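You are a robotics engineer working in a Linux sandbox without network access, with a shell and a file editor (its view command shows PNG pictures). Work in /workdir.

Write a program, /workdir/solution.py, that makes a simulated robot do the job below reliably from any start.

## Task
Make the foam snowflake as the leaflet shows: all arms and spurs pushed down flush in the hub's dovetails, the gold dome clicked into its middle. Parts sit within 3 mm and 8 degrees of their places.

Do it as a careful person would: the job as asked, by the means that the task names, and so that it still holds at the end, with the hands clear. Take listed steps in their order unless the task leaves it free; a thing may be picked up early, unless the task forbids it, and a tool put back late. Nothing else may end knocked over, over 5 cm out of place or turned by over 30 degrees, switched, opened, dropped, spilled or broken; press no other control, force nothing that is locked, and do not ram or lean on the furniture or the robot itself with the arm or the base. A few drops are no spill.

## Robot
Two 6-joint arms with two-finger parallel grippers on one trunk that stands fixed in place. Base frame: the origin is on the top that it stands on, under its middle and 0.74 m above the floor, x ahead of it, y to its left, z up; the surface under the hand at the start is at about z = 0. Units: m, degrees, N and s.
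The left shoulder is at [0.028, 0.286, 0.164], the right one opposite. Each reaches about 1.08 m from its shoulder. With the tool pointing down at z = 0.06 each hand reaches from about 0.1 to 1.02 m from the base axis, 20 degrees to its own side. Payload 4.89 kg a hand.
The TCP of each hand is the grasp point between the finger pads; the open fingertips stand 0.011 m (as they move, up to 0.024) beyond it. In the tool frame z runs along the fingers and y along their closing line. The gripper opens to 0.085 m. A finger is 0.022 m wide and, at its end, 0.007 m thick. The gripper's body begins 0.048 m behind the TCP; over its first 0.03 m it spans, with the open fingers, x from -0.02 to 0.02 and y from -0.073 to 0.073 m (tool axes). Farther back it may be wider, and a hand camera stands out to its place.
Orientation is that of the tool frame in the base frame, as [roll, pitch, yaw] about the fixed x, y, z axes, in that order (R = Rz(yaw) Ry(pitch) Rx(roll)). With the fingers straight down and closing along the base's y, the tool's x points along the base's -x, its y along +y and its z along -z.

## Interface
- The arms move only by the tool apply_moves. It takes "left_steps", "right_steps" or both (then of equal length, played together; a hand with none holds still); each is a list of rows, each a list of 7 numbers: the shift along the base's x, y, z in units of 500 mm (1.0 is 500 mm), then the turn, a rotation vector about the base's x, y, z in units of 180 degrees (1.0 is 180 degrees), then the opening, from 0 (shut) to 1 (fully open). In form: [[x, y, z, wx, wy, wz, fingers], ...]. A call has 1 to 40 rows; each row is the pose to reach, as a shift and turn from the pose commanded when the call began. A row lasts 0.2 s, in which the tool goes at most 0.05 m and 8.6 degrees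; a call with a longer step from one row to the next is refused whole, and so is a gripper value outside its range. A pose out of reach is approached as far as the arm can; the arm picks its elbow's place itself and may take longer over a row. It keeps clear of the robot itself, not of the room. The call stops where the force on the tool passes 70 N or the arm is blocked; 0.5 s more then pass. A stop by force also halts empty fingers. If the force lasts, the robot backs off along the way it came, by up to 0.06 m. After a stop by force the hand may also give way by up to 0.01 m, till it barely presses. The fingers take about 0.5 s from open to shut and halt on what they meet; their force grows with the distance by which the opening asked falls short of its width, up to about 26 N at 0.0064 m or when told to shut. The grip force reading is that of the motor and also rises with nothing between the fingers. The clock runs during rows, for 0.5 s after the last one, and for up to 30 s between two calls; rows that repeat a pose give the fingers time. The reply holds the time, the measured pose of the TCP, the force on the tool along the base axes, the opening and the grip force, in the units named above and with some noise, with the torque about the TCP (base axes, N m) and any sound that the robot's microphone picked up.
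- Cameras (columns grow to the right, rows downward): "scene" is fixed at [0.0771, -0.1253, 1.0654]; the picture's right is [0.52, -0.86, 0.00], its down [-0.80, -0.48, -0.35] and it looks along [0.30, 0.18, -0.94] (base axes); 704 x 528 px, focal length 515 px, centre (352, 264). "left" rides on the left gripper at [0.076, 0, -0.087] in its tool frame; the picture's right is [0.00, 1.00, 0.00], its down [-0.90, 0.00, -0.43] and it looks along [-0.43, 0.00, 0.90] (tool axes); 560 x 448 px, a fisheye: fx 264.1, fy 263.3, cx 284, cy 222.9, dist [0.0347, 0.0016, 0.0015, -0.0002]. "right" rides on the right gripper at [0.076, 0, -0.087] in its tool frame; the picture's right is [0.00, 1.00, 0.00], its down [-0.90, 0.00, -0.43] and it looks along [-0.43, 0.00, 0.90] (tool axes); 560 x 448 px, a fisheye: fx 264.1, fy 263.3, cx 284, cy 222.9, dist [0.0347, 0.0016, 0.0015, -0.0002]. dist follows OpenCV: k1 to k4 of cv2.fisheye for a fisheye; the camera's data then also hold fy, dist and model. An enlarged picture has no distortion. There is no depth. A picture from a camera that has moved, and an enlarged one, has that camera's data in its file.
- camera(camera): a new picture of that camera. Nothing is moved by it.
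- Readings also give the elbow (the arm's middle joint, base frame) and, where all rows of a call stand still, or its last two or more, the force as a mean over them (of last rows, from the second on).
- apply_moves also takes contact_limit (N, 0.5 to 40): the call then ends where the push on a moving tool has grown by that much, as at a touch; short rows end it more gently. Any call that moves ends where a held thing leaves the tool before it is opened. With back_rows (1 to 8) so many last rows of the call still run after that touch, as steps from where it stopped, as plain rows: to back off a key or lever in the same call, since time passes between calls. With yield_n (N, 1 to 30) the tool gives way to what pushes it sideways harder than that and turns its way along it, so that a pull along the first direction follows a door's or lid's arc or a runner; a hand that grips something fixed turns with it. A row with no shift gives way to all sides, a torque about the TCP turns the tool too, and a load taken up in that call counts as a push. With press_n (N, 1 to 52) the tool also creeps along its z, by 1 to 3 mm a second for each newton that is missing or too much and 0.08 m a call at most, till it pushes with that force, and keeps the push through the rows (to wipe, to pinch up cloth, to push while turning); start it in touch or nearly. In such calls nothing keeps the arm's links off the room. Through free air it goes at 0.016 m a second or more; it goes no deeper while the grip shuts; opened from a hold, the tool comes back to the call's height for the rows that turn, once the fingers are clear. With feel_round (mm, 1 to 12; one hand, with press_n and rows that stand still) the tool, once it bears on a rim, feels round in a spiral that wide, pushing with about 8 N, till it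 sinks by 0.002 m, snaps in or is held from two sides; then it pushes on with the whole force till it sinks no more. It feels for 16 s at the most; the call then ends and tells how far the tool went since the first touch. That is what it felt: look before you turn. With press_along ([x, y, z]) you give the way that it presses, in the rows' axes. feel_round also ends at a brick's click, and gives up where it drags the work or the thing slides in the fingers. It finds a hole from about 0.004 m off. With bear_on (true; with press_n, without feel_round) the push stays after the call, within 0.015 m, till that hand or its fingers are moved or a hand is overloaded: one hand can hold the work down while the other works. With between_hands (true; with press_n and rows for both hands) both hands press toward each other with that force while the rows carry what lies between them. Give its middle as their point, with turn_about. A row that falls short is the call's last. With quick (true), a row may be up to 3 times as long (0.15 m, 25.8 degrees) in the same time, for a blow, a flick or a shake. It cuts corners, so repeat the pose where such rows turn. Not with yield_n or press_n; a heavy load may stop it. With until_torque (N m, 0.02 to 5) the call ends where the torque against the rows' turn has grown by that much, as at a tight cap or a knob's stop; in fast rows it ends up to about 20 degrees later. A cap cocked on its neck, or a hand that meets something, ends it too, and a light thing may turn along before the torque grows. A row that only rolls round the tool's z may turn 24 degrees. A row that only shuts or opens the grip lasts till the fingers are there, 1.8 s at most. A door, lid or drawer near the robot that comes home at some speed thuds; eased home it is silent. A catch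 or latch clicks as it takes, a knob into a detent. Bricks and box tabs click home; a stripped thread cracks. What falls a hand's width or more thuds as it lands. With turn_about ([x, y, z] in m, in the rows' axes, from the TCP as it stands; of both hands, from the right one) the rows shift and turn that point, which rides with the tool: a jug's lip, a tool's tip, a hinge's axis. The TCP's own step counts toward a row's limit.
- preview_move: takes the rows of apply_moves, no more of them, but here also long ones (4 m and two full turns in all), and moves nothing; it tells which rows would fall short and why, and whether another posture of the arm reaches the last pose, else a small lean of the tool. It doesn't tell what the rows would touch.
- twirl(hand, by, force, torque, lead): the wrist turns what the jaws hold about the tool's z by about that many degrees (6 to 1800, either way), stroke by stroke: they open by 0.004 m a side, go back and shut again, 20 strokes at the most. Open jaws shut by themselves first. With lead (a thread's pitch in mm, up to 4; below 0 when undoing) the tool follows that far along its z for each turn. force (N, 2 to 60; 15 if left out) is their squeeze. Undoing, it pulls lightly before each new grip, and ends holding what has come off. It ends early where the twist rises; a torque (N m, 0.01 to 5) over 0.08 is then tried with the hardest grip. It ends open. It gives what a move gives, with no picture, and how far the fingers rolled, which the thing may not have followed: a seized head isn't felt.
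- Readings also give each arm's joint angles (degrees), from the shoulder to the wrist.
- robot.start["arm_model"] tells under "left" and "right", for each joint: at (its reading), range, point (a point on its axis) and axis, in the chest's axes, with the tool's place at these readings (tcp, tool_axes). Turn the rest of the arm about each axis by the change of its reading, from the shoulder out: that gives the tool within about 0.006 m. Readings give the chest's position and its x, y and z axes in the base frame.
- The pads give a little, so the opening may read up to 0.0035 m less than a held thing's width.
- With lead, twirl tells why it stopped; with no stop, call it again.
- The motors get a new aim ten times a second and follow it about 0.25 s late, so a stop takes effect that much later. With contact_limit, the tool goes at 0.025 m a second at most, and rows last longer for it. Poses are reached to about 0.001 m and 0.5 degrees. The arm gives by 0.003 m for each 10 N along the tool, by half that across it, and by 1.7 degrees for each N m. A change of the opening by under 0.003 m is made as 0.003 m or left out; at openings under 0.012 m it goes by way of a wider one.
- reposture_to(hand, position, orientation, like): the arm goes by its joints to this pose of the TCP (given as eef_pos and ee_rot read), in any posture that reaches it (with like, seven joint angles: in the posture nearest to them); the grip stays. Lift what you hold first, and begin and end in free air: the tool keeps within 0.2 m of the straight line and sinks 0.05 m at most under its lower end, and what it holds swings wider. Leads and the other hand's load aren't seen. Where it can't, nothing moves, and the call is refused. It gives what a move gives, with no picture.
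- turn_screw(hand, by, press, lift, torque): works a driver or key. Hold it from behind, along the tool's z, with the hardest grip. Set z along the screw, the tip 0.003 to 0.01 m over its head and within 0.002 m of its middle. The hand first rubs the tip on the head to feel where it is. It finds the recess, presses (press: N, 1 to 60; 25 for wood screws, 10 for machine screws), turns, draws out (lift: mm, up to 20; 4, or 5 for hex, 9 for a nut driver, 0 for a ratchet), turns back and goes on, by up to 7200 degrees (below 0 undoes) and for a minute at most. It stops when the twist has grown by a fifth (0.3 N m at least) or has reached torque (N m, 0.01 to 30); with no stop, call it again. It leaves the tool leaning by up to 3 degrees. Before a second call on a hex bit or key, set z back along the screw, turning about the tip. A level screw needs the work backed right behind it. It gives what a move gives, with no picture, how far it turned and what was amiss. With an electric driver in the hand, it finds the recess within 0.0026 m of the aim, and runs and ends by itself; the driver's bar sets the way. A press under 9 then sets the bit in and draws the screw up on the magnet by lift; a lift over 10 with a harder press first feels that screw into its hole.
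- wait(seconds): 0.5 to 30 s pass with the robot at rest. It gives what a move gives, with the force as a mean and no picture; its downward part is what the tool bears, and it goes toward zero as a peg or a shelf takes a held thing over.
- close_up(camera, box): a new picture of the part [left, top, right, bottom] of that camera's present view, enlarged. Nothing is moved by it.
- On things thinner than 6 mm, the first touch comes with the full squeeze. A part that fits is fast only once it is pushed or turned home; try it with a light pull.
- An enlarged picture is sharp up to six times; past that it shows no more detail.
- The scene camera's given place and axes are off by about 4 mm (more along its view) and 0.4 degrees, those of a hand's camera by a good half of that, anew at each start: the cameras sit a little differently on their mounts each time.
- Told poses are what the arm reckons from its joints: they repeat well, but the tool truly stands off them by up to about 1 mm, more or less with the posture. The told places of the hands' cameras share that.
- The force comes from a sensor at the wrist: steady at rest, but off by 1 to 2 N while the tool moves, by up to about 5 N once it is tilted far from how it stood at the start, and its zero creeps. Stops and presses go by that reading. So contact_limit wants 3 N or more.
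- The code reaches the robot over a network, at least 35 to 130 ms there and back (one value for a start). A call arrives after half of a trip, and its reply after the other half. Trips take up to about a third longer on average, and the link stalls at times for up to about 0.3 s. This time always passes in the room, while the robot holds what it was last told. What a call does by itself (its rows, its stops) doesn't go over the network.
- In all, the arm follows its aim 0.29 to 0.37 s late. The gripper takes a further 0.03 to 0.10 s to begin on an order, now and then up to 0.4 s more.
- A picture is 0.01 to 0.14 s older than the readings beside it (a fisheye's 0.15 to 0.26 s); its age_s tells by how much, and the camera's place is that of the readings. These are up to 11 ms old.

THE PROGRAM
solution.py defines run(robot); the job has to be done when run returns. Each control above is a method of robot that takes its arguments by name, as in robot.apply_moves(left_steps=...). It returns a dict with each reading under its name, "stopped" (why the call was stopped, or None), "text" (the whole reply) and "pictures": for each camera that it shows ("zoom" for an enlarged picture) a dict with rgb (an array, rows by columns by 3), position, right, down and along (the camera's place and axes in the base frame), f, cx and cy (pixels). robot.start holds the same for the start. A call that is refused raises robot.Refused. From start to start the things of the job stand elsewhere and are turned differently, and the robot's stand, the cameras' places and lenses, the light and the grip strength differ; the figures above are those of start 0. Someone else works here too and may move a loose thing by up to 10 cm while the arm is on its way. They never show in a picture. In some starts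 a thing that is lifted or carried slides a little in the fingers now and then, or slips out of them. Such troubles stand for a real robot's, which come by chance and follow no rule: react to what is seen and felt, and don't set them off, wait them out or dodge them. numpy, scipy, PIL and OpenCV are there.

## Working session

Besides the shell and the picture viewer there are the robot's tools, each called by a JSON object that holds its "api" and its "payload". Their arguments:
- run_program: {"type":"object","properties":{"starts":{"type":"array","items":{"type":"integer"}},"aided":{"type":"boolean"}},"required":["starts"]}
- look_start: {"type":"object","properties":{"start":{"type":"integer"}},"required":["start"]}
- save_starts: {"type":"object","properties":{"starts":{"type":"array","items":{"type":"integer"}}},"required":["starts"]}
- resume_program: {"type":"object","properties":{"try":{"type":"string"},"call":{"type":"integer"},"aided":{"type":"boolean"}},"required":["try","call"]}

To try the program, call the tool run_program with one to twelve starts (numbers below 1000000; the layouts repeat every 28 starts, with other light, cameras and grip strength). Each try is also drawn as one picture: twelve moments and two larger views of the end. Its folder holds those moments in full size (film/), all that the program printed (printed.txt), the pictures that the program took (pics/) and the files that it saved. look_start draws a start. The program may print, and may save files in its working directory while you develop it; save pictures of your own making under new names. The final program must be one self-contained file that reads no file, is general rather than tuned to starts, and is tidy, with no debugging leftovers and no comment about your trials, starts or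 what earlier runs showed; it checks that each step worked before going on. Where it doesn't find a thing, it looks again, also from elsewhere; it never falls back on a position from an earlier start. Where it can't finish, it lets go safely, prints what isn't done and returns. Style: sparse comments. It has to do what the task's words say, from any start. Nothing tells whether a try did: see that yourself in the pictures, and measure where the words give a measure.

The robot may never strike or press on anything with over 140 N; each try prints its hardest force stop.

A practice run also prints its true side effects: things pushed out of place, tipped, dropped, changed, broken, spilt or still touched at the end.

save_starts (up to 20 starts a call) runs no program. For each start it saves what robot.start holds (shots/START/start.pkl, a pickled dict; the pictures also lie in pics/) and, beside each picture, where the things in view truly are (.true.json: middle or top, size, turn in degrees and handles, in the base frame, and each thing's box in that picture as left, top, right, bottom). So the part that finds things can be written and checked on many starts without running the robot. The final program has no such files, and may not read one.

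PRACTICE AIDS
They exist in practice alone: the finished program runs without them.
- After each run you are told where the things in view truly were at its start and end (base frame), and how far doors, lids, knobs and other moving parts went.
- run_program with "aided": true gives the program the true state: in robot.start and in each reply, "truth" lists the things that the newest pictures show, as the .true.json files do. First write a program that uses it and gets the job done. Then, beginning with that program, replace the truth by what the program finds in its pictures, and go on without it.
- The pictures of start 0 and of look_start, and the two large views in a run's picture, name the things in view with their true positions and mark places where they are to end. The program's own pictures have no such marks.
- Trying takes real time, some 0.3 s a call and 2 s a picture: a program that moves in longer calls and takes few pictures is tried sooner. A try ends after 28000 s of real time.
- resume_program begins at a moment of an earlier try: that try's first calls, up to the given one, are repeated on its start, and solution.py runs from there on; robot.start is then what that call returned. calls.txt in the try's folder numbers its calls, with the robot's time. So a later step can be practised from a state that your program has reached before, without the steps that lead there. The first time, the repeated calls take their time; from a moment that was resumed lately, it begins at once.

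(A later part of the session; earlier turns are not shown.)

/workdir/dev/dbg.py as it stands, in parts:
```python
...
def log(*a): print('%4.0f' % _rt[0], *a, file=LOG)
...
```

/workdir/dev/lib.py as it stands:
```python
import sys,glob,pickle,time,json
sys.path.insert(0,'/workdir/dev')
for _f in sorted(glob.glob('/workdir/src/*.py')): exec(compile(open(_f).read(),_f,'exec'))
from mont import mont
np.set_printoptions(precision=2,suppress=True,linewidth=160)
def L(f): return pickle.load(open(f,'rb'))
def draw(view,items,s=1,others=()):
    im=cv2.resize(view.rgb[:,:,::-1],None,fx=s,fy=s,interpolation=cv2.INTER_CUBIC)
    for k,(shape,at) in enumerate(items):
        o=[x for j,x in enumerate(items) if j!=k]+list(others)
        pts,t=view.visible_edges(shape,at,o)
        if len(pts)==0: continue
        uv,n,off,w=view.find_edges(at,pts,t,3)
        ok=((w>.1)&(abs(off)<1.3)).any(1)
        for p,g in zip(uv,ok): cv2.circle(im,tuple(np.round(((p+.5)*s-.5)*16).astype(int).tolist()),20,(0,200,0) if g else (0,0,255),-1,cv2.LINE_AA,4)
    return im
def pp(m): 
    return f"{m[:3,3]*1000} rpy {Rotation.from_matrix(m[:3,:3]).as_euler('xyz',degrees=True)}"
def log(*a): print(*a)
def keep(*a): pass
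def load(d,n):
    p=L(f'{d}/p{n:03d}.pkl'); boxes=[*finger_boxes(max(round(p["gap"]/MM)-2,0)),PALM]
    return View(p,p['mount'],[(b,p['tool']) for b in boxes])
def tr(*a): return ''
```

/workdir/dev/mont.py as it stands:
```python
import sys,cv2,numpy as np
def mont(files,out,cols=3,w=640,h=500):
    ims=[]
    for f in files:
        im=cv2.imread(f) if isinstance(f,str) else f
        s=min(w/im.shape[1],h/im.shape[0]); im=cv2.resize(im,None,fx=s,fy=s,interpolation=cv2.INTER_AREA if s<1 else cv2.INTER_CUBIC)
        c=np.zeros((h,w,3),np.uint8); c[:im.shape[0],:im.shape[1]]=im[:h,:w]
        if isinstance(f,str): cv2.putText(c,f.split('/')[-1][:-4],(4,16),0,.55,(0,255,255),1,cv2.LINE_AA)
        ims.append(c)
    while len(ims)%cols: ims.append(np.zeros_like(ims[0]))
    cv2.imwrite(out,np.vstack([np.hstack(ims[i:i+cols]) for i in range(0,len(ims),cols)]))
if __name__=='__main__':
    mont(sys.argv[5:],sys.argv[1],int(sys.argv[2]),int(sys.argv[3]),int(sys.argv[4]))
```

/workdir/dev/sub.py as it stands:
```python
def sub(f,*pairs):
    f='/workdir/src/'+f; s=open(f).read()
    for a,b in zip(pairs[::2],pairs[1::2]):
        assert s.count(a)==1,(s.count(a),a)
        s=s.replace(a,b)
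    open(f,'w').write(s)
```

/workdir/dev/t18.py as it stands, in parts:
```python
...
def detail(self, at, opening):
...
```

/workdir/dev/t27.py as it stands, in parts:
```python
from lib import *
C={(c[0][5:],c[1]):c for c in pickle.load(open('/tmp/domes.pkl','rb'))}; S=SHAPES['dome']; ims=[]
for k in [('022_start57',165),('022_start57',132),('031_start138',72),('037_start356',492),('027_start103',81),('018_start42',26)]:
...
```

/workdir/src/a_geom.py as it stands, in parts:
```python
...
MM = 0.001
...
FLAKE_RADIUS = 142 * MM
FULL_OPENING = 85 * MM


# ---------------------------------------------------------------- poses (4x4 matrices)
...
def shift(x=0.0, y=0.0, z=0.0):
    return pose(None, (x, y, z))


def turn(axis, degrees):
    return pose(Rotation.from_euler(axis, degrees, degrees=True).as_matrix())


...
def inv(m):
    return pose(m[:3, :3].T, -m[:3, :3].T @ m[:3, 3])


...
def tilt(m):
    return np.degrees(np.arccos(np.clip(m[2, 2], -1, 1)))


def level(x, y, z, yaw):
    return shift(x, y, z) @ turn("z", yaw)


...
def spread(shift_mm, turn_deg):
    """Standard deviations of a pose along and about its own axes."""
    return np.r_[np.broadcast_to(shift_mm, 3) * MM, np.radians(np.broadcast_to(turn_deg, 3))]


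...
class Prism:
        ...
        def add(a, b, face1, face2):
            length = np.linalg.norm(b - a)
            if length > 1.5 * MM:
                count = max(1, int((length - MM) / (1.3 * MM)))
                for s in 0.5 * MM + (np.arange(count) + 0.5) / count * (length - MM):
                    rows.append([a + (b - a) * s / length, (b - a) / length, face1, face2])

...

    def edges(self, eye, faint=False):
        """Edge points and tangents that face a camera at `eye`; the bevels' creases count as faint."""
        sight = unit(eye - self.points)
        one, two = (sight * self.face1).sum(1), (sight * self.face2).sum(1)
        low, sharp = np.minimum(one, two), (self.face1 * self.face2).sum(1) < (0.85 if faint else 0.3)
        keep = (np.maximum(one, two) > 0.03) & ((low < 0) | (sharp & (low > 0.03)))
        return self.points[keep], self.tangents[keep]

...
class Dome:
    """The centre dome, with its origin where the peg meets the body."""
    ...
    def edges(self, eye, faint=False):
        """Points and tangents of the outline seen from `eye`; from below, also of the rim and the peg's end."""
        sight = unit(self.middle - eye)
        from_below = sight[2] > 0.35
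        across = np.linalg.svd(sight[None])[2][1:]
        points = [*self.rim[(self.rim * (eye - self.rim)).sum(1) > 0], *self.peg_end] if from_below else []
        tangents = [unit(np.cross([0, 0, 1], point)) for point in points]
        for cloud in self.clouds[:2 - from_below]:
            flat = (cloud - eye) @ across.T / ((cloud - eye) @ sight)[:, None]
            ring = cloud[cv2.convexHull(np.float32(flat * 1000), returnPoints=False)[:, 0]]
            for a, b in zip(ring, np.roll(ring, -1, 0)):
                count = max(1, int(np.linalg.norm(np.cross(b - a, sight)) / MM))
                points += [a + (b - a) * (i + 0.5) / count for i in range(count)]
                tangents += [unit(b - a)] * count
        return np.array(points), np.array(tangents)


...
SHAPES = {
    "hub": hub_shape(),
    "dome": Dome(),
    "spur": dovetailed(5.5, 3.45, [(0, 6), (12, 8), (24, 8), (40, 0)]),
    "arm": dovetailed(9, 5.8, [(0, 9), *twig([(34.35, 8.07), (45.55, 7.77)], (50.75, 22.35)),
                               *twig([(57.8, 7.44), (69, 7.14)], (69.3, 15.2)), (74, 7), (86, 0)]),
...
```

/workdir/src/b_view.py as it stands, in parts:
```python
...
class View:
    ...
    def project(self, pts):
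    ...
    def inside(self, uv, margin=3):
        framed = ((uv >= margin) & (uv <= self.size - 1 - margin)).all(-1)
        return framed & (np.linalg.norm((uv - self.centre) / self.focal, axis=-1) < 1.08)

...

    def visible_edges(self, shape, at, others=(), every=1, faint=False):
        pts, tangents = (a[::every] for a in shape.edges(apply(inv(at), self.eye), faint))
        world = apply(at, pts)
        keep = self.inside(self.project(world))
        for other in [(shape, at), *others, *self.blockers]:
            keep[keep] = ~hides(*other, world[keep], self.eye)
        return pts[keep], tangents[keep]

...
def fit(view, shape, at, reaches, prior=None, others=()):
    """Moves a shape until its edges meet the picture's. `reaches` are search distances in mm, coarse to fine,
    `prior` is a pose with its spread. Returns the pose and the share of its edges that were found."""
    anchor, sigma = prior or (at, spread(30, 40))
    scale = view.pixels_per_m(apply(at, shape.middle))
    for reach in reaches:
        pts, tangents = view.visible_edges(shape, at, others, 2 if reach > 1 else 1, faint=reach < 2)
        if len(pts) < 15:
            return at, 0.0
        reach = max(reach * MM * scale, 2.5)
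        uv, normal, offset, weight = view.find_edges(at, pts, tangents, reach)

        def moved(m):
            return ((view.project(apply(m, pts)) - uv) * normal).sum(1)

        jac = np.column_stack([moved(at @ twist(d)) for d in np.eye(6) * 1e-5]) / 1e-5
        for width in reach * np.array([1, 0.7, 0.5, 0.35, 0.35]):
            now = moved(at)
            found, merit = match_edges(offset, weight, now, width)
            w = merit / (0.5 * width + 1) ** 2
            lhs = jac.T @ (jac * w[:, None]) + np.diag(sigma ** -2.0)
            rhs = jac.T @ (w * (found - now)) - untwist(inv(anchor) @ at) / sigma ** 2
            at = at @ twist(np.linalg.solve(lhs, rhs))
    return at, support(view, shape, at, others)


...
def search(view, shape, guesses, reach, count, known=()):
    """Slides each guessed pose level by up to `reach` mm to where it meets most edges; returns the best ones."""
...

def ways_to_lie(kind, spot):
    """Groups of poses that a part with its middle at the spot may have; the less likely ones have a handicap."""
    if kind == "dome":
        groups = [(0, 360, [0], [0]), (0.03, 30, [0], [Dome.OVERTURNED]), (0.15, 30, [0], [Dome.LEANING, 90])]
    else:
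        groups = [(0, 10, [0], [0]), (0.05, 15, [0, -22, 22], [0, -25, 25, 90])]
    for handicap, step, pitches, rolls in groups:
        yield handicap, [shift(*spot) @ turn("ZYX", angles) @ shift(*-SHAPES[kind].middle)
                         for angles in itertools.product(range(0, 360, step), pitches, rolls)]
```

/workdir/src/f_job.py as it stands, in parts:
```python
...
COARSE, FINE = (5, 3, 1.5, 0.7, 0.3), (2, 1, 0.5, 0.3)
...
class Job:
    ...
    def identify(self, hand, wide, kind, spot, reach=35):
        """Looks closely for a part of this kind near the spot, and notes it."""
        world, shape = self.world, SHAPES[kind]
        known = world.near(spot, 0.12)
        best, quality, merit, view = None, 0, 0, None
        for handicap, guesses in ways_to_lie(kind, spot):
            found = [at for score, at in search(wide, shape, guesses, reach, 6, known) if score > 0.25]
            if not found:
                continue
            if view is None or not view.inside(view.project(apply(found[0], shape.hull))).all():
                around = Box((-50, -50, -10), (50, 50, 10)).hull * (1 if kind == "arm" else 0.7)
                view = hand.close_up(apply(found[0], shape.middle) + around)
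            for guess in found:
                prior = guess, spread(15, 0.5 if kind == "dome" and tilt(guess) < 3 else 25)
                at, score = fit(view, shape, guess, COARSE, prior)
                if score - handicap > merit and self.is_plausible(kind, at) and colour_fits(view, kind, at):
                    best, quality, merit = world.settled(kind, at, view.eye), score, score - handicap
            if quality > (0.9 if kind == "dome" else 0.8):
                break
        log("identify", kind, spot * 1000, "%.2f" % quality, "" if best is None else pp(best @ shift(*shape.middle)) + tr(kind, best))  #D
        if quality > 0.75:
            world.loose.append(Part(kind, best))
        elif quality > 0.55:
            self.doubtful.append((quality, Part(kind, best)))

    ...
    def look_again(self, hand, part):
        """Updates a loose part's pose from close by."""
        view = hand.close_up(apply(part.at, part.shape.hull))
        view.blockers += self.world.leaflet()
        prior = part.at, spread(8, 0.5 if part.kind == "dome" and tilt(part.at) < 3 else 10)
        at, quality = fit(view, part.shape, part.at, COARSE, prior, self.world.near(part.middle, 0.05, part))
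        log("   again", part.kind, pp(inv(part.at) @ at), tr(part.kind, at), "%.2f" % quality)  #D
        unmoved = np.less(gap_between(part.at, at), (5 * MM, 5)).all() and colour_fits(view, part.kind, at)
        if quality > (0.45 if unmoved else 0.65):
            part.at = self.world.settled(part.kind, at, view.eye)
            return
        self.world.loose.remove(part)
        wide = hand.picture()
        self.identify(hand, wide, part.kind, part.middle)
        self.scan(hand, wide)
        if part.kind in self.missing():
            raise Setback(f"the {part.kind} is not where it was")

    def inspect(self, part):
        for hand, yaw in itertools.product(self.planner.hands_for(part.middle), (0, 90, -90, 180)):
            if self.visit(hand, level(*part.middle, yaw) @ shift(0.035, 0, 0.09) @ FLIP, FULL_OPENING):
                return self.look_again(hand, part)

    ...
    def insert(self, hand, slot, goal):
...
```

```bash
cd /workdir; grep -v " pic \| seat " runs/038_start356/log.txt | cut -c1-250 | sed -n 1,200p | grep -v " mv " ; awk '$2>712 && $2<716' runs/031_start138/calls.txt
```

```text
 637 hub found [326.46 -18.36  23.52] rpy [ 0.37 -0.03  0.  ] 0.79 0.69
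 638    hub [326.79 -18.15  23.24] rpy [ 1.03 -0.33  0.02] TRUE [327. -20.  22.] yaw -90 tilt 0 seen-true [-0.21  1.85  1.24] 0.69
 643    hub [327.71 -19.55  23.47] rpy [ 0.02 -0.28  0.03] TRUE [327. -20.  22.] yaw -90 tilt 0 seen-true [0.71 0.45 1.47] 0.87
 650    hub [325.54 -20.2   23.4 ] rpy [-0.06  0.33  0.  ] TRUE [327. -20.  22.] yaw -90 tilt 0 seen-true [-1.46 -0.2   1.4 ] 0.86
 650 mount right [-1.13 -0.66  1.24]
 662    hub [327.32 -21.69  23.24] rpy [-0.02 -0.05 -0.12] TRUE [327. -20.  22.] yaw -90 tilt 0 seen-true [ 0.32 -1.69  1.24] 0.89
 669    hub [327.53 -18.39  23.33] rpy [-0.02  0.06 -0.1 ] TRUE [327. -20.  22.] yaw -90 tilt 0 seen-true [0.53 1.61 1.33] 0.91
 669 mount left [0.46 0.86 1.88]
 674 identify spur [248.99 -20.14  28.  ] 0.97 [258.71 -24.04  17.74] rpy [  16.38    5.78 -178.77]TRUE [257. -20.  22.] yaw 180 tilt 0 seen-true [ 1.71 -4.04 -4.26]
 674 identify dome [ 477.28 -261.77   28.  ] 0.93 [ 473.17 -255.93   30.62] rpy [  95.09   -0.   -153.27]TRUE [ 478. -262.   28.] yaw 159 tilt 161 seen-true [-3.93  4.29  2.8 ]
 674 survey [0, 1, 2, 3, 4, 5, 7, 8, 9, 10, 11] ['spur', 'dome'] missing []
 688    hub [326.85 -20.1   21.85] rpy [ 0.31 -0.06  0.02] TRUE [327. -20.  22.] yaw -90 tilt 0 seen-true [-0.15 -0.1  -0.15] 0.87
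 700    hub [327.61 -19.7   21.9 ] rpy [-0.06 -0.04 -0.1 ] TRUE [327. -20.  22.] yaw -90 tilt 0 seen-true [ 0.61  0.3  -0.1 ] 0.87
 703    hub [327.45 -20.15  21.84] rpy [-0.02 -0.08 -0.12] TRUE [327. -20.  22.] yaw -90 tilt 0 seen-true [ 0.45 -0.15 -0.16] 0.86
 706    hub [327.51 -19.88  21.87] rpy [ 0.04 -0.08 -0.1 ] TRUE [327. -20.  22.] yaw -90 tilt 0 seen-true [ 0.51  0.12 -0.13] 0.87
 710    hub [327.58 -19.97  21.9 ] rpy [ 0.06 -0.03 -0.13] TRUE [327. -20.  22.] yaw -90 tilt 0 seen-true [ 0.58  0.03 -0.1 ] 0.86
 720    hub [327.6  -19.81  21.96] rpy [ 0.06  0.07 -0.13] TRUE [327. -20.  22.] yaw -90 tilt 0 seen-true [ 0.6   0.19 -0.04] 0.89
 735    hub [326.04 -19.86  22.21] rpy [-0.21 -0.23  0.02] TRUE [327. -20.  22.] yaw -90 tilt 0 seen-true [-0.96  0.14  0.21] 0.92
 735    hub [326.05 -19.86  22.18] rpy [-0.21 -0.23  0.01] TRUE [327. -20.  22.] yaw -90 tilt 0 seen-true [-0.95  0.14  0.18] 0.89
 738    hub [326.14 -20.11  21.83] rpy [-0.07 -0.27  0.02] TRUE [327. -20.  22.] yaw -90 tilt 0 seen-true [-0.86 -0.11 -0.17] 0.89
 742    hub [326.27 -20.27  21.8 ] rpy [ 0.07 -0.29 -0.  ] TRUE [327. -20.  22.] yaw -90 tilt 0 seen-true [-0.73 -0.27 -0.2 ] 0.87
 745    hub [326.65 -20.29  21.94] rpy [ 0.23 -0.15  0.02] TRUE [327. -20.  22.] yaw -90 tilt 0 seen-true [-0.35 -0.29 -0.06] 0.89
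 747    again spur [0.02 0.62 8.54] rpy [-7.41  4.61 -3.44] TRUE [257. -20.  22.] yaw 180 tilt 0 seen-true [ 0.99 -1.79  2.85] 0.54
 747 identify spur [258.71 -24.04  17.74] 0.84 [256.22 -20.04  22.  ] rpy [  0.     0.   179.71]TRUE [257. -20.  22.] yaw 180 tilt 0 seen-true [-0.78 -0.04  0.  ]
 747 PLAN right spur [256.22 -20.04  22.  ] rpy [  0.     0.   179.71] slot 6 lean 0 roll 0 w 16 skew 0 
 754    again spur [-0.86  0.31  0.96] rpy [ 4.08  0.19 -0.12] TRUE [257. -20.  22.] yaw 180 tilt 0 seen-true [ 0.08 -0.33  0.92] 0.62
 764    load [ 0.65 -0.51 -0.58] rpy [ 0.3  -0.31 -0.12] TRUE [257. -20.  55.] yaw -180 tilt 0 seen-true [-0.11  0.42  0.35] 0.91
 764    hub [326.15 -19.86  22.53] rpy [-0.53  0.5  -0.24] TRUE [327. -20.  22.] yaw -90 tilt 0 seen-true [-0.85  0.14  0.53] 0.87
 765    load [ 0.39  0.23 -1.1 ] rpy [-0.05  0.05  0.  ] TRUE [257. -20.  45.] yaw -180 tilt 1 seen-true [-0.03  0.27 -0.49] 1.00
 765    hub [326.18 -20.02  21.97] rpy [-0.54  0.53 -0.24] TRUE [327. -20.  22.] yaw -90 tilt 0 seen-true [-0.82 -0.02 -0.03] 0.91
 765    error [-0.08  0.06  0.46 -0.06  0.08  0.02]
 770    load [-1.54 -0.01  1.04] rpy [ 0.02 -0.52  0.1 ] TRUE [257. -20.  22.] yaw -180 tilt 0 seen-true [1.92 0.66 1.82] 0.76
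 770    hub [326.17 -19.75  22.11] rpy [-0.59  0.46 -0.21] TRUE [327. -20.  22.] yaw -90 tilt 0 seen-true [-0.83  0.25  0.11] 0.87
 770    in [-1.11 -0.26 -0.4 ] rpy [-0.33 -0.53  0.5 ]
 775    hub [326.22 -20.05  22.33] rpy [-0.55  0.4  -0.23] TRUE [327. -20.  22.] yaw -90 tilt 0 seen-true [-0.78 -0.05  0.33] 0.90
 782    again dome [ -2.4  -13.49   2.61] rpy [-1.94  0.68  3.44] TRUE [ 478. -262.   28.] yaw 159 tilt 161 seen-true [ -2.47   6.61 -10.67] 0.30
 782 identify dome [ 473.17 -255.93   30.62] 1.00 [ 477.96 -261.84   25.96] rpy [161.15   0.    79.73]TRUE [ 478. -262.   28.] yaw 159 tilt 161 seen-true [-0.68  0.28 -0.15]
 782 PLAN right dome [ 477.96 -261.84   25.96] rpy [161.15   0.    79.73] slot None lean 19 roll 161 w 43 skew 0 [ 485.85 -327.92   34.56] rpy [161.  -0.  30.]
 788    again dome [ 0.61 -0.57  0.73] rpy [-2.75 -4.65 -0.13] TRUE [ 478. -262.   28.] yaw 159 tilt 161 seen-true [-0.69  0.41 -0.91] 0.40
 788 identify dome [ 477.96 -261.84   25.96] 0.74 [ 474.97 -263.4    31.09] rpy [ 28.93   0.   -62.76]TRUE [ 478. -262.   28.] yaw 159 tilt 161 seen-true [-2.17 -0.96  1.34]
 788 identify dome [ 477.92 -263.48   28.  ] 0.85 [ 475.55 -261.07   32.51] rpy [ 20.89  -0.   -84.12]TRUE [ 478. -262.   28.] yaw 159 tilt 161 seen-true [-1.74  1.    2.64]
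 788 PLAN right dome [ 475.55 -261.07   32.51] rpy [ 20.89  -0.   -84.12] slot 12 lean 21 roll 0 w 43 skew 0 
 793    again dome [ 0.02 -0.72  0.3 ] rpy [-3.39  1.41  0.87] TRUE [ 478. -262.   28.] yaw 159 tilt 161 seen-true [-2.17  0.79  2.78] 0.82
 803    load [ 0.21 -1.01 -1.61] rpy [0.13 0.07 0.  ] TRUE [327. -20.  59.] yaw -180 tilt 173 seen-true [-1.45 -0.02  1.52] 0.89
 803    hub [325.94 -20.3   21.71] rpy [ 0.07 -0.29 -0.24] TRUE [327. -20.  22.] yaw -90 tilt 0 seen-true [-1.06 -0.3  -0.29] 0.94
 804    load [ 0.68  0.3  -1.43] rpy [ 0.04 -0.04  0.  ] TRUE [327. -21.  47.] yaw -180 tilt 173 seen-true [-0.89 -0.09  2.07] 0.85
 804    hub [325.85 -20.3   21.68] rpy [ 0.07 -0.28 -0.24] TRUE [327. -20.  22.] yaw -90 tilt 0 seen-true [-1.15 -0.3  -0.32] 0.92
 804    error [-0.16  0.38 -0.1   0.05 -0.04 -0.01]
 806 note blocked 1.2
 808    load [-0.24 -0.05  0.66] rpy [ 0.11  0.05 -0.01] TRUE [326. -20.  60.] yaw -180 tilt 173 seen-true [-0.63 -0.46  1.73] 0.93
 808    hub [326.17 -20.29  21.7 ] rpy [ 0.06 -0.32 -0.24] TRUE [327. -20.  22.] yaw -90 tilt 0 seen-true [-0.83 -0.29 -0.3 ] 0.91
 809    load [-0.34 -0.13  0.98] rpy [ 0.1  -0.08  0.  ] TRUE [326. -20.  49.] yaw -180 tilt 173 seen-true [-0.53 -0.36  1.85] 0.85
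 809    hub [325.88 -20.41  21.99] rpy [ 0.09 -0.3  -0.23] TRUE [327. -20.  22.] yaw -90 tilt 0 seen-true [-1.12 -0.41 -0.01] 0.92
 809    error [ 0.24  0.17 -0.14  0.11 -0.12 -0.01]
 811 note blocked -0.5
 813    load [-1.05  0.03  0.91] rpy [0.06 0.02 0.01] TRUE [326. -20.  61.] yaw -180 tilt 173 seen-true [-1.43  0.33  1.66] 0.90
 813    hub [325.72 -20.01  21.88] rpy [ 0.05 -0.31 -0.12] TRUE [327. -20.  22.] yaw -90 tilt 0 seen-true [-1.28 -0.01 -0.12] 0.94
 814    load [-0.57 -0.13  0.82] rpy [ 0.1  -0.1   0.01] TRUE [327. -20.  50.] yaw -180 tilt 173 seen-true [-1.57 -0.3   1.26] 0.86
 814    hub [325.53 -20.22  21.78] rpy [ 0.08 -0.31 -0.13] TRUE [327. -20.  22.] yaw -90 tilt 0 seen-true [-1.47 -0.22 -0.22] 0.93
 814    error [-0.1   0.14  0.09  0.09 -0.12  0.01]
 816 note blocked -0.9
 818    load [-0.59 -0.03  0.62] rpy [ 0.11 -0.03 -0.01] TRUE [326. -19.  60.] yaw -180 tilt 173 seen-true [-1.17 -0.52  1.87] 0.91
 818    hub [325.85 -20.08  21.81] rpy [ 0.07 -0.31 -0.15] TRUE [327. -20.  22.] yaw -90 tilt 0 seen-true [-1.15 -0.08 -0.19] 0.92
 819    load [-0.48  0.08  0.91] rpy [ 0.1  -0.02 -0.  ] TRUE [326. -19.  49.] yaw -180 tilt 173 seen-true [-1.32 -0.37  1.68] 0.85
 819    hub [325.65 -19.98  21.61] rpy [ 0.09 -0.29 -0.12] TRUE [327. -20.  22.] yaw -90 tilt 0 seen-true [-1.35  0.02 -0.39] 0.93
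 819    error [ 0.27  0.19  0.27  0.1  -0.05 -0.03]
 821 note blocked -0.1
 821 SETBACK the dome does not enter the hub
 837    hub [325.94 -19.23  22.31] rpy [ 0.18 -0.06 -0.16] TRUE [327. -20.  22.] yaw -90 tilt 0 seen-true [-1.06  0.77  0.31] 0.85
 840 identify dome [ 202.03 -208.2    28.  ] 0.97 [ 202.82 -207.39   26.63] rpy [161.3   -0.    88.51]TRUE [ 202. -209.   28.] yaw -118 tilt 161 seen-true [0.18 1.62 0.52]
 840 survey [0, 1, 2, 3, 4, 5, 6, 7, 8, 9, 10, 11] ['dome'] missing []
 840 PLAN right dome [ 202.82 -207.39   26.63] rpy [161.3   -0.    88.51] slot None lean 57 roll 56 w 43 skew 0 [ 233.   -213.27   30.09] rpy [  56.    0. -120.]
 846    again dome [-1.23  0.83  0.05] rpy [-0.2  -0.31  1.27] TRUE [ 202. -209.   28.] yaw -118 tilt 161 seen-true [0.97 0.34 0.75] 0.65
 866 PLAN right dome [ 233.95 -213.81   31.06] rpy [  35.    0. -120.] slot 12 lean 35 roll 0 w 43 skew 0 
 878    again dome [ 1.39  2.59 -6.34] rpy [-7.72 -4.57 -0.06] TRUE [ 243. -220.   28.] yaw 87 tilt 0 seen-true [-2.92  1.59 -1.88] 0.27
 878 identify dome [ 233.95 -213.81   31.06] 0.86 [ 241.42 -219.53   30.  ] rpy [ 0.  0. -0.]TRUE [ 243. -220.   28.] yaw 87 tilt 0 seen-true [-1.58  0.47 -0.  ]
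 878 PLAN right dome [ 241.42 -219.53   30.  ] rpy [ 0.  0. -0.] slot 12 lean 0 roll 0 w 43 skew 0 
 885    again dome [ 0.57 -0.65  1.42] rpy [-0.07 -0.32 -0.  ] TRUE [ 243. -220.   28.] yaw 87 tilt 0 seen-true [-1.05 -0.18  1.42] 0.84
 894    load [-0.66 -0.34  0.19] rpy [ 0.18 -0.09  0.01] TRUE [326. -19.  62.] yaw 117 tilt 0 seen-true [-0.76 -0.83  0.09] 0.95
 894    hub [326.07 -20.32  21.84] rpy [ 0.29  0.09 -0.15] TRUE [327. -20.  22.] yaw -90 tilt 0 seen-true [-0.93 -0.32 -0.16] 0.94
 895    load [-0.48  0.12  0.49] rpy [0.13 0.17 0.  ] TRUE [326. -20.  50.] yaw 117 tilt 0 seen-true [-0.35 -0.82  0.24] 0.92
 895    hub [326.01 -20.4   21.7 ] rpy [ 0.3   0.13 -0.15] TRUE [327. -20.  22.] yaw -90 tilt 0 seen-true [-0.99 -0.4  -0.3 ] 0.92
 895    error [-0.02  0.17  0.03  0.1   0.15  0.01]
 899    load [-0.21  0.04  0.47] rpy [-0.    0.28  0.01] TRUE [327. -20.  39.] yaw 117 tilt 0 seen-true [-1.1  -0.38  0.36] 0.95
 899    hub [325.97 -20.43  21.75] rpy [ 0.26  0.12 -0.15] TRUE [327. -20.  22.] yaw -90 tilt 0 seen-true [-1.03 -0.43 -0.25] 0.92
 899    in [0.25 0.17 1.19] rpy [0.11 0.19 0.08]
 904    hub [326.06 -20.25  21.95] rpy [ 0.27  0.11 -0.14] TRUE [327. -20.  22.] yaw -90 tilt 0 seen-true [-0.94 -0.25 -0.05] 0.91
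 910 note felt 0.2
 913    hub [326.16 -20.08  21.79] rpy [ 0.3   0.1  -0.16] TRUE [327. -20.  22.] yaw -90 tilt 0 seen-true [-0.84 -0.08 -0.21] 0.94
 915    hub [325.86 -19.22  22.26] rpy [ 0.11 -0.08 -0.15] TRUE [327. -20.  22.] yaw -90 tilt 0 seen-true [-1.14  0.78  0.26] 0.89
520 713.6 s apply_moves
521 714.7 s apply_moves
522 714.8 s preview_move
```

View /workdir/runs/038_start356/film.png

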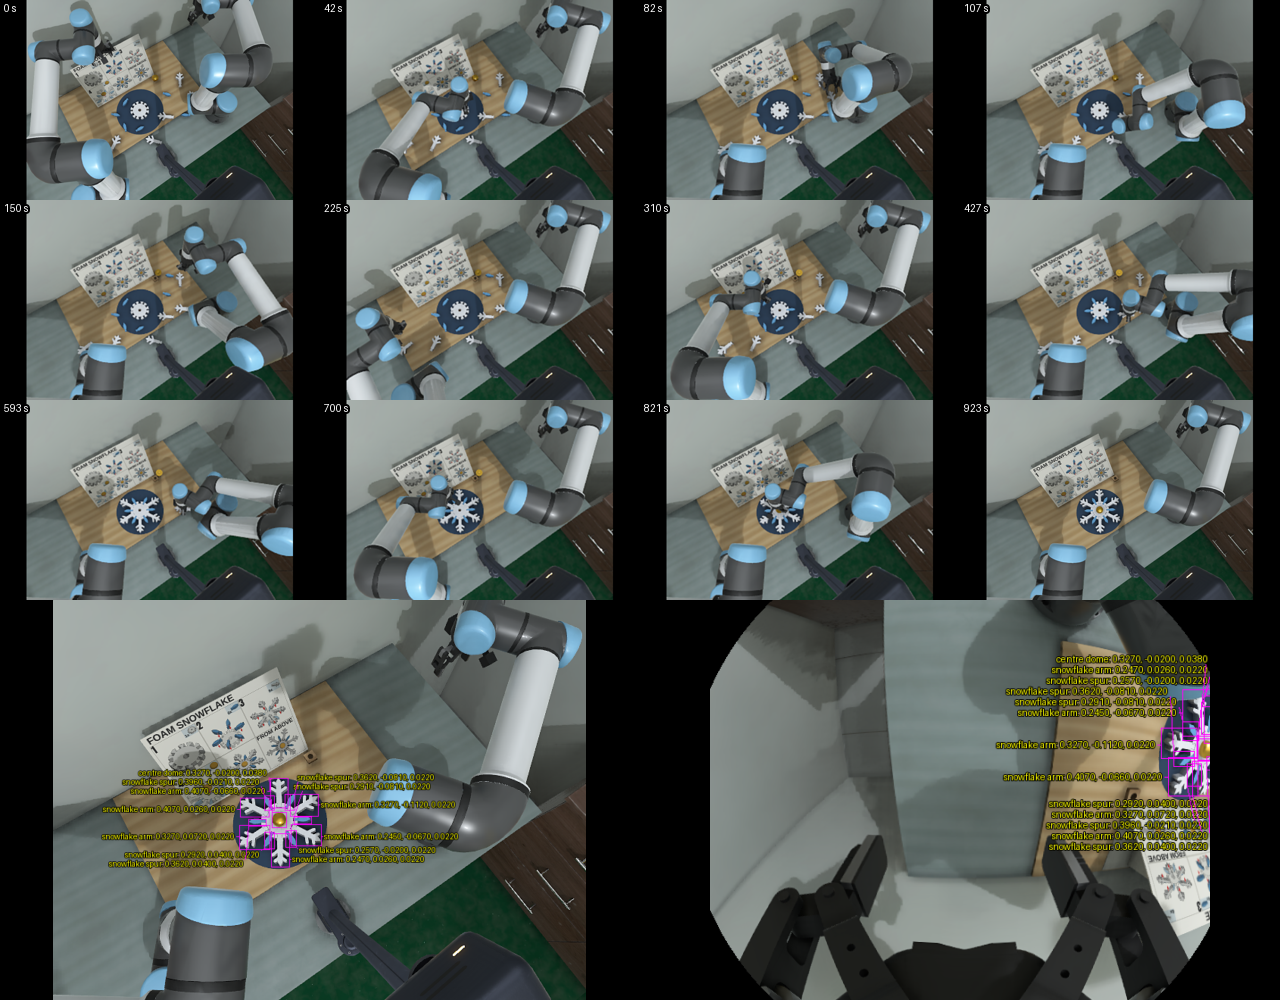

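```bash
cd /workdir; grep -n " seat 6\| seat 8\| seat 4" runs/038_start356/log.txt | cut -c1-200; grep -n -B2 "again dome\|identify dome" runs/038_start356/log.txt | grep "pic\|dome" | cut -c1-90 | head -40; python - <<'E'
import glob,re,ast
n=lost=0
for f in sorted(glob.glob('/workdir/runs/0[23]*/log.txt')):
    seated=set()
    for l in open(f):
        m=re.search(r'PLAN.* slot (\d+)',l)
        if m: cur=int(m.group(1))
        if '   in [' in l: seated.add(cur); last=cur
        m=re.search(r'survey (\[.*?\])',l)
        if m:
            s=set(ast.literal_eval(m.group(1))); n+=len(seated)
            if seated-s: print(f,seated-s,last)
            seated=s
print(n)
E
```

```text
21: 638    seat 4 [0.42 0.55 1.14] rpy [-1.58 -0.91 -1.27] TRUE [292.  40.  22.] yaw 120 tilt 0 seen-true [-0.22  1.88  3.46] 0.80
23: 638    seat 4 [0.35 0.34 0.44] rpy [ 0.57  0.26 -0.07] TRUE [292.  40.  22.] yaw 120 tilt 0 seen-true [-0.24  1.81  2.5 ] 0.79
27: 638    seat 6 [ 0.58 -0.17  2.06] rpy [-0.2   0.85 -0.12] TRUE [257. -20.  22.] yaw 180 tilt 0 seen-true [0.1  2.   2.71] 0.73
29: 638    seat 6 [0.51 0.16 1.9 ] rpy [ 1.81  0.45 -0.32] TRUE [257. -20.  22.] yaw 180 tilt 0 seen-true [0.17 1.71 2.64] 0.69
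33: 638    seat 8 [-0.25  0.47  1.98] rpy [ 0.35 -1.39  0.25] TRUE [293. -80.  22.] yaw -119 tilt 0 seen-true [-0.17  1.93  2.26] 0.86
35: 638    seat 8 [-0.63  0.34  2.01] rpy [0.15 0.01 0.59] TRUE [293. -80.  22.] yaw -119 tilt 0 seen-true [-0.03  2.28  1.99] 0.85
93: 710    seat 4 [-0.21  0.14  1.45] rpy [0.01 0.59 0.06] TRUE [292.  40.  22.] yaw 120 tilt 0 seen-true [ 1.14 -0.31  1.26] 0.94
107: 735    seat 8 [-0.29  0.27 -0.05] rpy [0.13 0.01 0.99] TRUE [293. -80.  22.] yaw -119 tilt 0 seen-true [-0.9   0.29  0.22] 0.92
156: 775    seat 6 [-0.28 -0.16  0.22] rpy [-0.24  0.77  0.48] TRUE [257. -20.  22.] yaw -180 tilt 0 seen-true [0.4  0.28 0.86] 0.84
246: 837    seat 4 [-0.2  -0.14  2.25] rpy [-0.26  1.11  0.27] TRUE [292.  40.  22.] yaw 120 tilt 0 seen-true [-0.27  0.56  2.47] 0.80
250: 837    seat 6 [-0.21 -0.25  0.78] rpy [-0.99  0.5   0.53] TRUE [257. -20.  22.] yaw -180 tilt 0 seen-true [0.05 1.09 0.92] 0.76
254: 837    seat 8 [ 0.81 -0.07  1.33] rpy [-0.02  1.17 -0.44] TRUE [291. -81.  22.] yaw -121 tilt 0 seen-true [-0.32  1.41  1.15] 0.77
339: 915    seat 4 [-0.11 -0.06  1.82] rpy [-0.14  0.48  0.22] TRUE [292.  40.  22.] yaw 120 tilt 0 seen-true [-0.47  0.62  2.04] 0.72
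343: 915    seat 6 [-0.34  0.03  1.38] rpy [0.3  0.78 0.48] TRUE [257. -20.  22.] yaw -180 tilt 0 seen-true [0.1  0.81 1.37] 0.65
347: 915    seat 8 [ 0.82 -0.07  1.51] rpy [-0.1   1.02 -0.46] TRUE [291. -81.  22.] yaw -121 tilt 0 seen-true [-0.42  1.4   1.37] 0.80
68- 674    pic 24 l (560, 560)
69- 674    pic 25 l (560, 560)
70: 674 identify dome [ 477.28 -261.77   28.  ] 0.93 [ 473.17 -255.93   30.62] rpy [  95.0
159- 782    pic 45 r (560, 560)
160: 782    again dome [ -2.4  -13.49   2.61] rpy [-1.94  0.68  3.44] TRUE [ 478. -262.   
161- 782    pic 46 r (448, 560)
162- 782    pic 47 r (560, 560)
163: 782 identify dome [ 473.17 -255.93   30.62] 1.00 [ 477.96 -261.84   25.96] rpy [161.1
166- 788    pic 48 r (560, 560)
167: 788    again dome [ 0.61 -0.57  0.73] rpy [-2.75 -4.65 -0.13] TRUE [ 478. -262.   28.
168- 788    pic 49 r (448, 560)
169- 788    pic 50 r (560, 560)
170: 788 identify dome [ 477.96 -261.84   25.96] 0.74 [ 474.97 -263.4    31.09] rpy [ 28.9
171- 788    pic 51 r (560, 560)
172: 788 identify dome [ 477.92 -263.48   28.  ] 0.85 [ 475.55 -261.07   32.51] rpy [ 20.8
175- 793    pic 52 r (560, 560)
176: 793    again dome [ 0.02 -0.72  0.3 ] rpy [-3.39  1.41  0.87] TRUE [ 478. -262.   28.
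263- 840    pic 75 r (448, 560)
264- 840    pic 76 r (560, 560)
265: 840 identify dome [ 202.03 -208.2    28.  ] 0.97 [ 202.82 -207.39   26.63] rpy [161.3
269- 846    pic 77 r (560, 560)
270: 846    again dome [-1.23  0.83  0.05] rpy [-0.2  -0.31  1.27] TRUE [ 202. -209.   28.
283- 878    pic 78 r (560, 560)
284: 878    again dome [ 1.39  2.59 -6.34] rpy [-7.72 -4.57 -0.06] TRUE [ 243. -220.   28.
285- 878    pic 79 r (448, 560)
286- 878    pic 80 r (560, 560)
287: 878 identify dome [ 233.95 -213.81   31.06] 0.86 [ 241.42 -219.53   30.  ] rpy [ 0.  
290- 885    pic 81 r (560, 560)
291: 885    again dome [ 0.57 -0.65  1.42] rpy [-0.07 -0.32 -0.  ] TRUE [ 243. -220.   28.
/workdir/runs/023_start83/log.txt {6} 6
1156
```

```bash
cd /workdir; cat > dev/t31.py <<'E'
from lib import *
S=SHAPES['dome']; d='runs/038_start356'; ims=[]
true=level(.478,-.262,.028,79.73)@turn('x',161.2)@shift(z=-.006)
for n in (24,25,45,47,48,50,51,52):
    v=load(d,n); at,q=fit(v,S,true,(2,1,.5,.3),(true,spread(4,1))); at2,q2=fit(v,S,at,COARSE,(at,spread(8,10))); print(n,'%.2f %.2f'%(q,q2),pp(inv(true)@at))
    ims.append(draw(v,[(S,at)]))
mont(ims,'/tmp/m.png',4,400,400)
E
python dev/t31.py
```

```text
24 0.77 0.79 [ 1.81 -2.12 -2.5 ] rpy [-0.05 -0.18 -0.  ]
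25 0.77 0.77 [ 1.46 -1.97 -2.16] rpy [-0.02 -0.2   0.01]
45 1.00 1.00 [ 0.17 -0.69 -0.23] rpy [-0.05 -0.03  0.  ]
47 1.00 1.00 [ 0.15 -0.73 -0.09] rpy [-0.04 -0.    0.  ]
48 0.88 0.39 [ 0.53 -1.07 -0.12] rpy [-0.43 -0.3   0.04]
50 0.90 0.56 [ 0.53 -1.03 -0.23] rpy [-0.49 -0.27  0.02]
51 0.90 0.57 [ 0.53 -1.02 -0.16] rpy [-0.48 -0.27  0.01]
52 0.99 0.98 [ 0.4  -1.27 -0.06] rpy [-0.36 -0.25  0.02]
```

View /tmp/m.png

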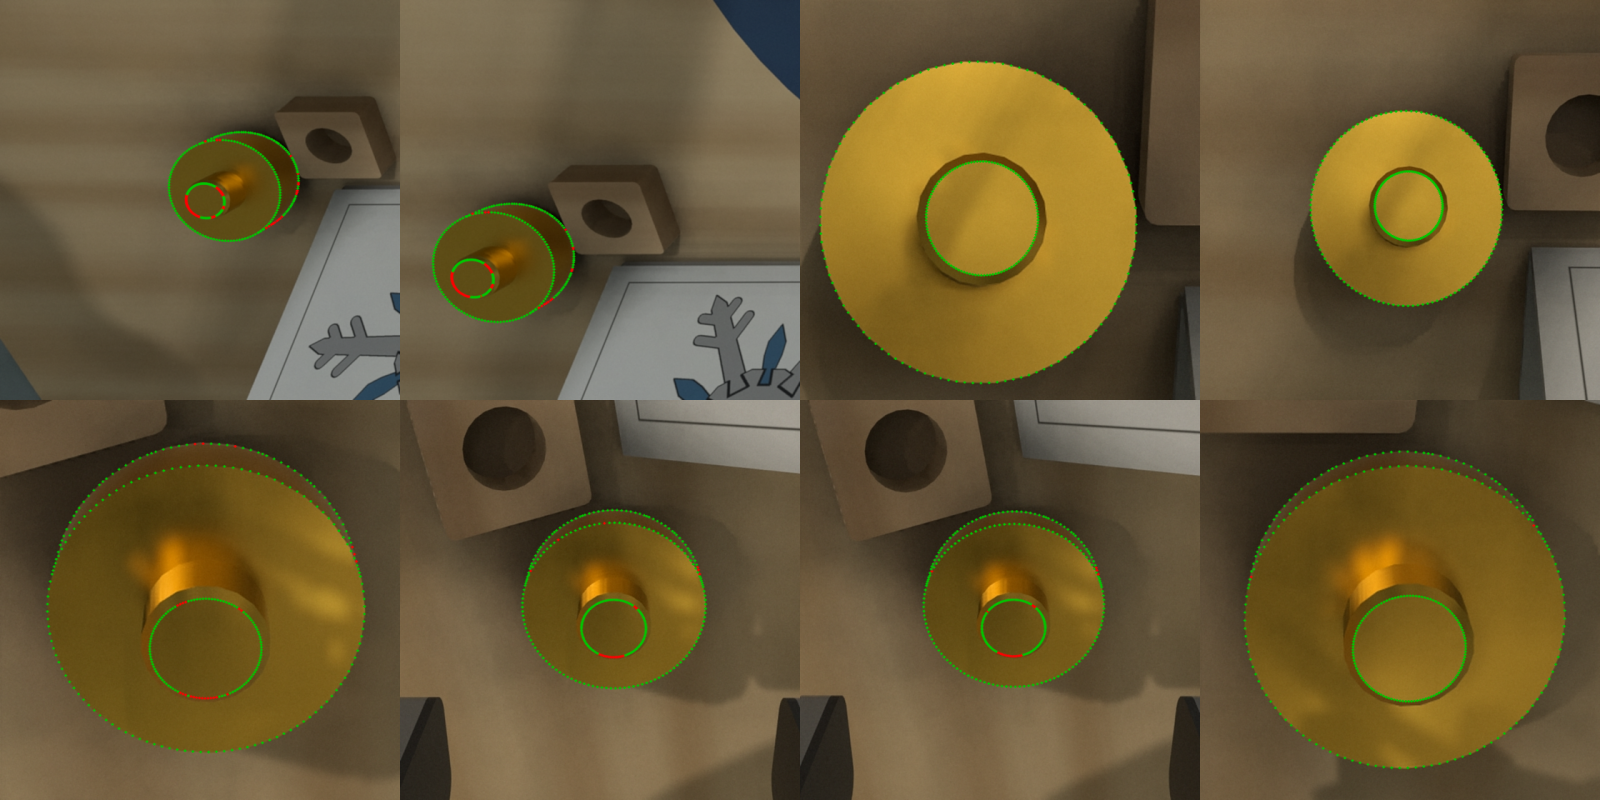

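```bash
cd /workdir; cat > dev/t32.py <<'E'
from lib import *
S=SHAPES['dome']
C=pickle.load(open('/tmp/domes.pkl','rb')); C=list({(c[0],c[1]):c for c in C}.values())
U=[c[:3] for c in C if c[4]>120]; U=[c for c in U if '037' in c[0]][::2]+[c for c in U if '031' in c[0]][::8]+[('runs/038_start356',n,np.array([.478,-.262,.028])) for n in (24,25,45,47,48,50,51,52)]+[('runs/038_start356',n,np.array([.202,-.209,.028])) for n in (76,77)]
V=[(load(d,n),p) for d,n,p in U]; V=[(v,p) for v,p in V if v.inside(v.project(p))]
G=[[a for s,a in search(v,S,list(ways_to_lie('dome',p+[.002,-.002,0]))[1][1],12,6)] for v,p in V]
def run(name,reaches,sp):
    q=np.array([max([fit(v,S,a,r,(a,spread(15,sp)))[1] for a in g for r in reaches],default=0) for (v,p),g in zip(V,G)])
    print(name,'%.3f'%q.mean(),(q<.65).sum(),np.sort(q)[:10],flush=True)
if sys.argv[1]=='0':
    run('coarse25',[COARSE],25); run('coarse3',[COARSE],3); run('coarse1',[COARSE],1); run('fine25',[FINE],25); run('fine3',[FINE],3)
else:
    e=Dome.edges
    def edges(self,eye,faint=False):
        p,t=e(self,eye,faint)
        import inspect
        if not faint and inspect.stack(0)[2].function=='fit': k=p[:,2]>-.009; return p[k],t[k]
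        return p,t
    Dome.edges=edges
    run('nopeg coarse25',[COARSE],25); run('nopeg coarse3',[COARSE],3);  run('nopeg fine25',[FINE],25)
E
(python dev/t32.py 0 & python dev/t32.py 1; wait)
```

```text
nopeg coarse25 0.785 7 [0.25 0.25 0.25 0.26 0.26 0.55 0.56 0.65 0.68 0.68]
coarse25 0.782 8 [0.31 0.31 0.34 0.34 0.35 0.35 0.56 0.56 0.65 0.66]
nopeg coarse3 0.862 0 [0.67 0.69 0.7  0.74 0.76 0.76 0.77 0.77 0.77 0.77]
coarse3 0.808 5 [0.33 0.33 0.33 0.35 0.36 0.68 0.68 0.7  0.75 0.76]
nopeg fine25 0.837 2 [0.23 0.33 0.66 0.68 0.69 0.73 0.75 0.75 0.77 0.77]
coarse1 0.851 1 [0.52 0.68 0.68 0.69 0.73 0.74 0.76 0.76 0.76 0.76]
fine25 0.799 5 [0.24 0.25 0.33 0.33 0.34 0.66 0.69 0.7  0.71 0.73]
fine3 0.808 5 [0.33 0.34 0.34 0.34 0.35 0.67 0.7  0.72 0.75 0.76]
```

```bash
cd /workdir; python - <<'E'
import sys; sys.path.insert(0,'dev')
from sub import sub
sub('a_geom.py','''    def edges(self, eye, faint=False):
        """Edge points and tangents that face a camera at `eye`; the bevels' creases count as faint."""''','''    def edges(self, eye, detail):
        """Edge points and tangents that face a camera at `eye`; the bevels' creases count as fine detail."""''',
'(0.85 if faint else 0.3)','(0.85 if detail == FINEST else 0.3)',
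'''    def edges(self, eye, faint=False):
        """Points and''','''    def edges(self, eye, detail):
        """Points and''',
'''        points = [*self.rim[(self.rim * (eye - self.rim)).sum(1) > 0], *self.peg_end] if from_below else []
''','''        points = []
        if from_below:
            points += [*self.rim[(self.rim * (eye - self.rim)).sum(1) > 0], *(self.peg_end if detail > ROUGH else [])]
''','''FULL_OPENING = 85 * MM
''','''FULL_OPENING = 85 * MM
ROUGH, PLAIN, FINEST = range(3)  # how many of a shape's edges are looked for
''')
sub('b_view.py','every=1, faint=False):','every=1, detail=PLAIN):','self.eye), faint))','self.eye), detail))','2 if reach > 1 else 1, faint=reach < 2)','2 if reach > 1 else 1, FINEST if reach < 2 else ROUGH)',
'''def ways_to_lie(kind, spot):''','''def leeway(kind, at, shift_mm, turn_deg):
    """A prior for fitting a loose part; a dome on its peg or on its cap has little room to tilt."""
    if kind == "dome":
        turn_deg = 0.5 if tilt(at) < 3 else 3 if tilt(at) > 150 else turn_deg
    return at, spread(shift_mm, turn_deg)


def ways_to_lie(kind, spot):''')
sub('f_job.py','''                prior = guess, spread(15, 0.5 if kind == "dome" and tilt(guess) < 3 else 25)
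                at, score = fit(view, shape, guess, COARSE, prior)
''','''                at, score = fit(view, shape, guess, COARSE, leeway(kind, guess, 15, 25))
''','''        prior = part.at, spread(8, 0.5 if part.kind == "dome" and tilt(part.at) < 3 else 10)
''','''        prior = leeway(part.kind, part.at, 8, 10)
''')
E
grep -n "edges(" src/*.py | grep -v "def \|visible_edges\|find_edges\|project_edges\|match_edges"
python - <<'E'
import glob,re,ast,numpy as np
E=[];F=[]
for f in sorted(glob.glob('/workdir/runs/0[23]*/log.txt')):
    seated=set(); first=True
    for l in open(f):
        m=re.search(r'PLAN.* slot (\d+)',l)
        if m: cur=int(m.group(1))
        if '   in [' in l: seated.add(cur)
        m=re.search(r' seat (\d+) .* (\d\.\d\d)$',l)
        if m: (F if int(m.group(1)) in seated else E).append((float(m.group(2)),f[14:27],m.group(1)))
print(len(E),sorted(E)[-25:]); print(len(F),sorted(F)[:25],np.percentile([x[0] for x in F],[1,5,10,50]))
E
```

```text
src/a_geom.py:122:        self._make_edges(rings)
src/b_view.py:47:        pts, tangents = (a[::every] for a in shape.edges(apply(inv(at), self.eye), detail))
2412 [(0.97, '036_start323/', '0'), (0.97, '038_start356/', '1'), (0.97, '038_start356/', '1'), (0.97, '038_start356/', '1'), (0.97, '038_start356/', '11'), (0.98, '020_start32/l', '0'), (0.98, '023_start58/l', '1'), (0.98, '023_start58/l', '1'), (0.98, '030_start249/', '11'), (0.98, '038_start356/', '2'), (0.99, '023_start58/l', '1'), (0.99, '023_start58/l', '1'), (1.0, '022_start61/l', '12'), (1.0, '022_start61/l', '12'), (1.0, '023_start81/l', '12'), (1.0, '023_start81/l', '12'), (1.0, '023_start81/l', '12'), (1.0, '023_start81/l', '12'), (1.0, '027_start103/', '12'), (1.0, '027_start103/', '12'), (1.0, '029_start122/', '12'), (1.0, '029_start122/',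 '12'), (1.0, '030_start249/', '12'), (1.0, '030_start249/', '12'), (1.0, '030_start249/', '12')]
2044 [(0.32, '023_start83/l', '6'), (0.54, '023_start77/l', '0'), (0.55, '023_start81/l', '0'), (0.57, '023_start83/l', '6'), (0.58, '022_start51/l', '10'), (0.58, '023_start83/l', '6'), (0.59, '023_start30/l', '6'), (0.61, '037_start336/', '6'), (0.62, '027_start103/', '6'), (0.62, '037_start361/', '6'), (0.63, '027_start103/', '6'), (0.63, '037_start356/', '6'), (0.64, '037_start356/', '6'), (0.65, '023_start81/l', '0'), (0.65, '026_start103/', '6'), (0.65, '027_start103/', '6'), (0.65, '037_start356/', '6'), (0.65, '038_start356/', '6'), (0.66, '026_start221/', '0'), (0.66, '037_start356/', '6'), (0.66, '037_start356/', '6'), (0.66, '037_start356/', '6'), (0.67, '023_start58/l', '6'), (0.67, '023_start81/l', '0'), (0.67, '026_start122/', '6')] [0.66 0.75 0.79 0.89]
```

```bash
cd /workdir; python - <<'E'
import glob,re,ast,numpy as np
E=[]
for f in sorted(glob.glob('/workdir/runs/0[23]*/log.txt')):
    L=open(f).readlines()
    if not L or float(L[0].split()[0])>30: continue
    seated=set()
    for l in L:
        m=re.search(r'PLAN.* slot (\d+)',l)
        if m: cur=int(m.group(1))
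        if '   in [' in l: seated.add(cur)
        m=re.search(r' seat (\d+) .* (\d\.\d\d)$',l)
        if m and int(m.group(1)) not in seated: E.append((float(m.group(2)),f[14:27],m.group(1),l.split()[0]))
print(len(E),sorted(E)[-25:])
E
```

```text
1495 [(0.88, '023_start72/l', '5', '706'), (0.9, '022_start56/l', '0', '88'), (0.9, '022_start61/l', '12', '674'), (0.9, '022_start61/l', '12', '692'), (0.91, '022_start61/l', '12', '680'), (0.91, '023_start80/l', '9', '396'), (0.91, '023_start81/l', '8', '152'), (0.93, '022_start60/l', '9', '558'), (0.93, '023_start72/l', '5', '521'), (0.93, '023_start80/l', '2', '396'), (0.94, '022_start60/l', '9', '765'), (0.94, '023_start81/l', '12', '885'), (0.95, '022_start60/l', '9', '529'), (0.96, '022_start56/l', '0', '716'), (0.96, '023_start58/l', '1', '392'), (0.98, '023_start58/l', '1', '577'), (0.98, '023_start58/l', '1', '739'), (0.99, '023_start58/l', '1', '349'), (0.99, '023_start58/l', '1', '486'), (1.0, '022_start61/l', '12', '674'), (1.0, '022_start61/l', '12', '690'), (1.0, '023_start81/l', '12', '871'), (1.0, '023_start81/l', '12', '871'), (1.0, '023_start81/l', '12', '895'), (1.0, '023_start81/l', '12', '897')]
```

```bash
cd /workdir; python - <<'E'
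import glob,re,ast,numpy as np
E=[]
for f in sorted(glob.glob('/workdir/runs/0[23]*/log.txt')):
    L=open(f).readlines()
    if not L or float(L[0].split()[0])>30: continue
    seated=set()
    for l in L:
        m=re.search(r'PLAN.* slot (\d+)',l)
        if m: seated.add(int(m.group(1)))
        m=re.search(r' seat (\d+) .* (\d\.\d\d)$',l)
        if m and int(m.group(1)) not in seated: E.append((float(m.group(2)),f[14:27],m.group(1),l.split()[0]))
print(len(E),sorted(E)[-25:])
E
```

```text
1394 [(0.38, '037_start361/', '0', '279'), (0.39, '022_start51/l', '6', '10'), (0.39, '023_start30/l', '6', '10'), (0.39, '023_start77/l', '0', '11'), (0.39, '035_start335/', '6', '11'), (0.4, '022_start52/l', '6', '12'), (0.4, '023_start30/l', '6', '97'), (0.4, '026_start249/', '6', '8'), (0.4, '037_start346/', '6', '478'), (0.4, '037_start348/', '0', '12'), (0.41, '023_start66/l', '0', '10'), (0.41, '023_start77/l', '6', '11'), (0.41, '026_start122/', '6', '10'), (0.41, '037_start336/', '6', '301'), (0.41, '037_start346/', '6', '296'), (0.41, '037_start346/', '6', '9'), (0.42, '022_start59/l', '6', '94'), (0.42, '026_start111/', '6', '12'), (0.42, '035_start335/', '6', '145'), (0.42, '037_start348/', '6', '12'), (0.45, '037_start338/', '6', '248'), (0.46, '022_start60/l', '6', '147'), (0.49, '035_start325/', '6', '12'), (0.51, '022_start59/l', '0', '372'), (0.52, '035_start325/', '6', '152')]
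```

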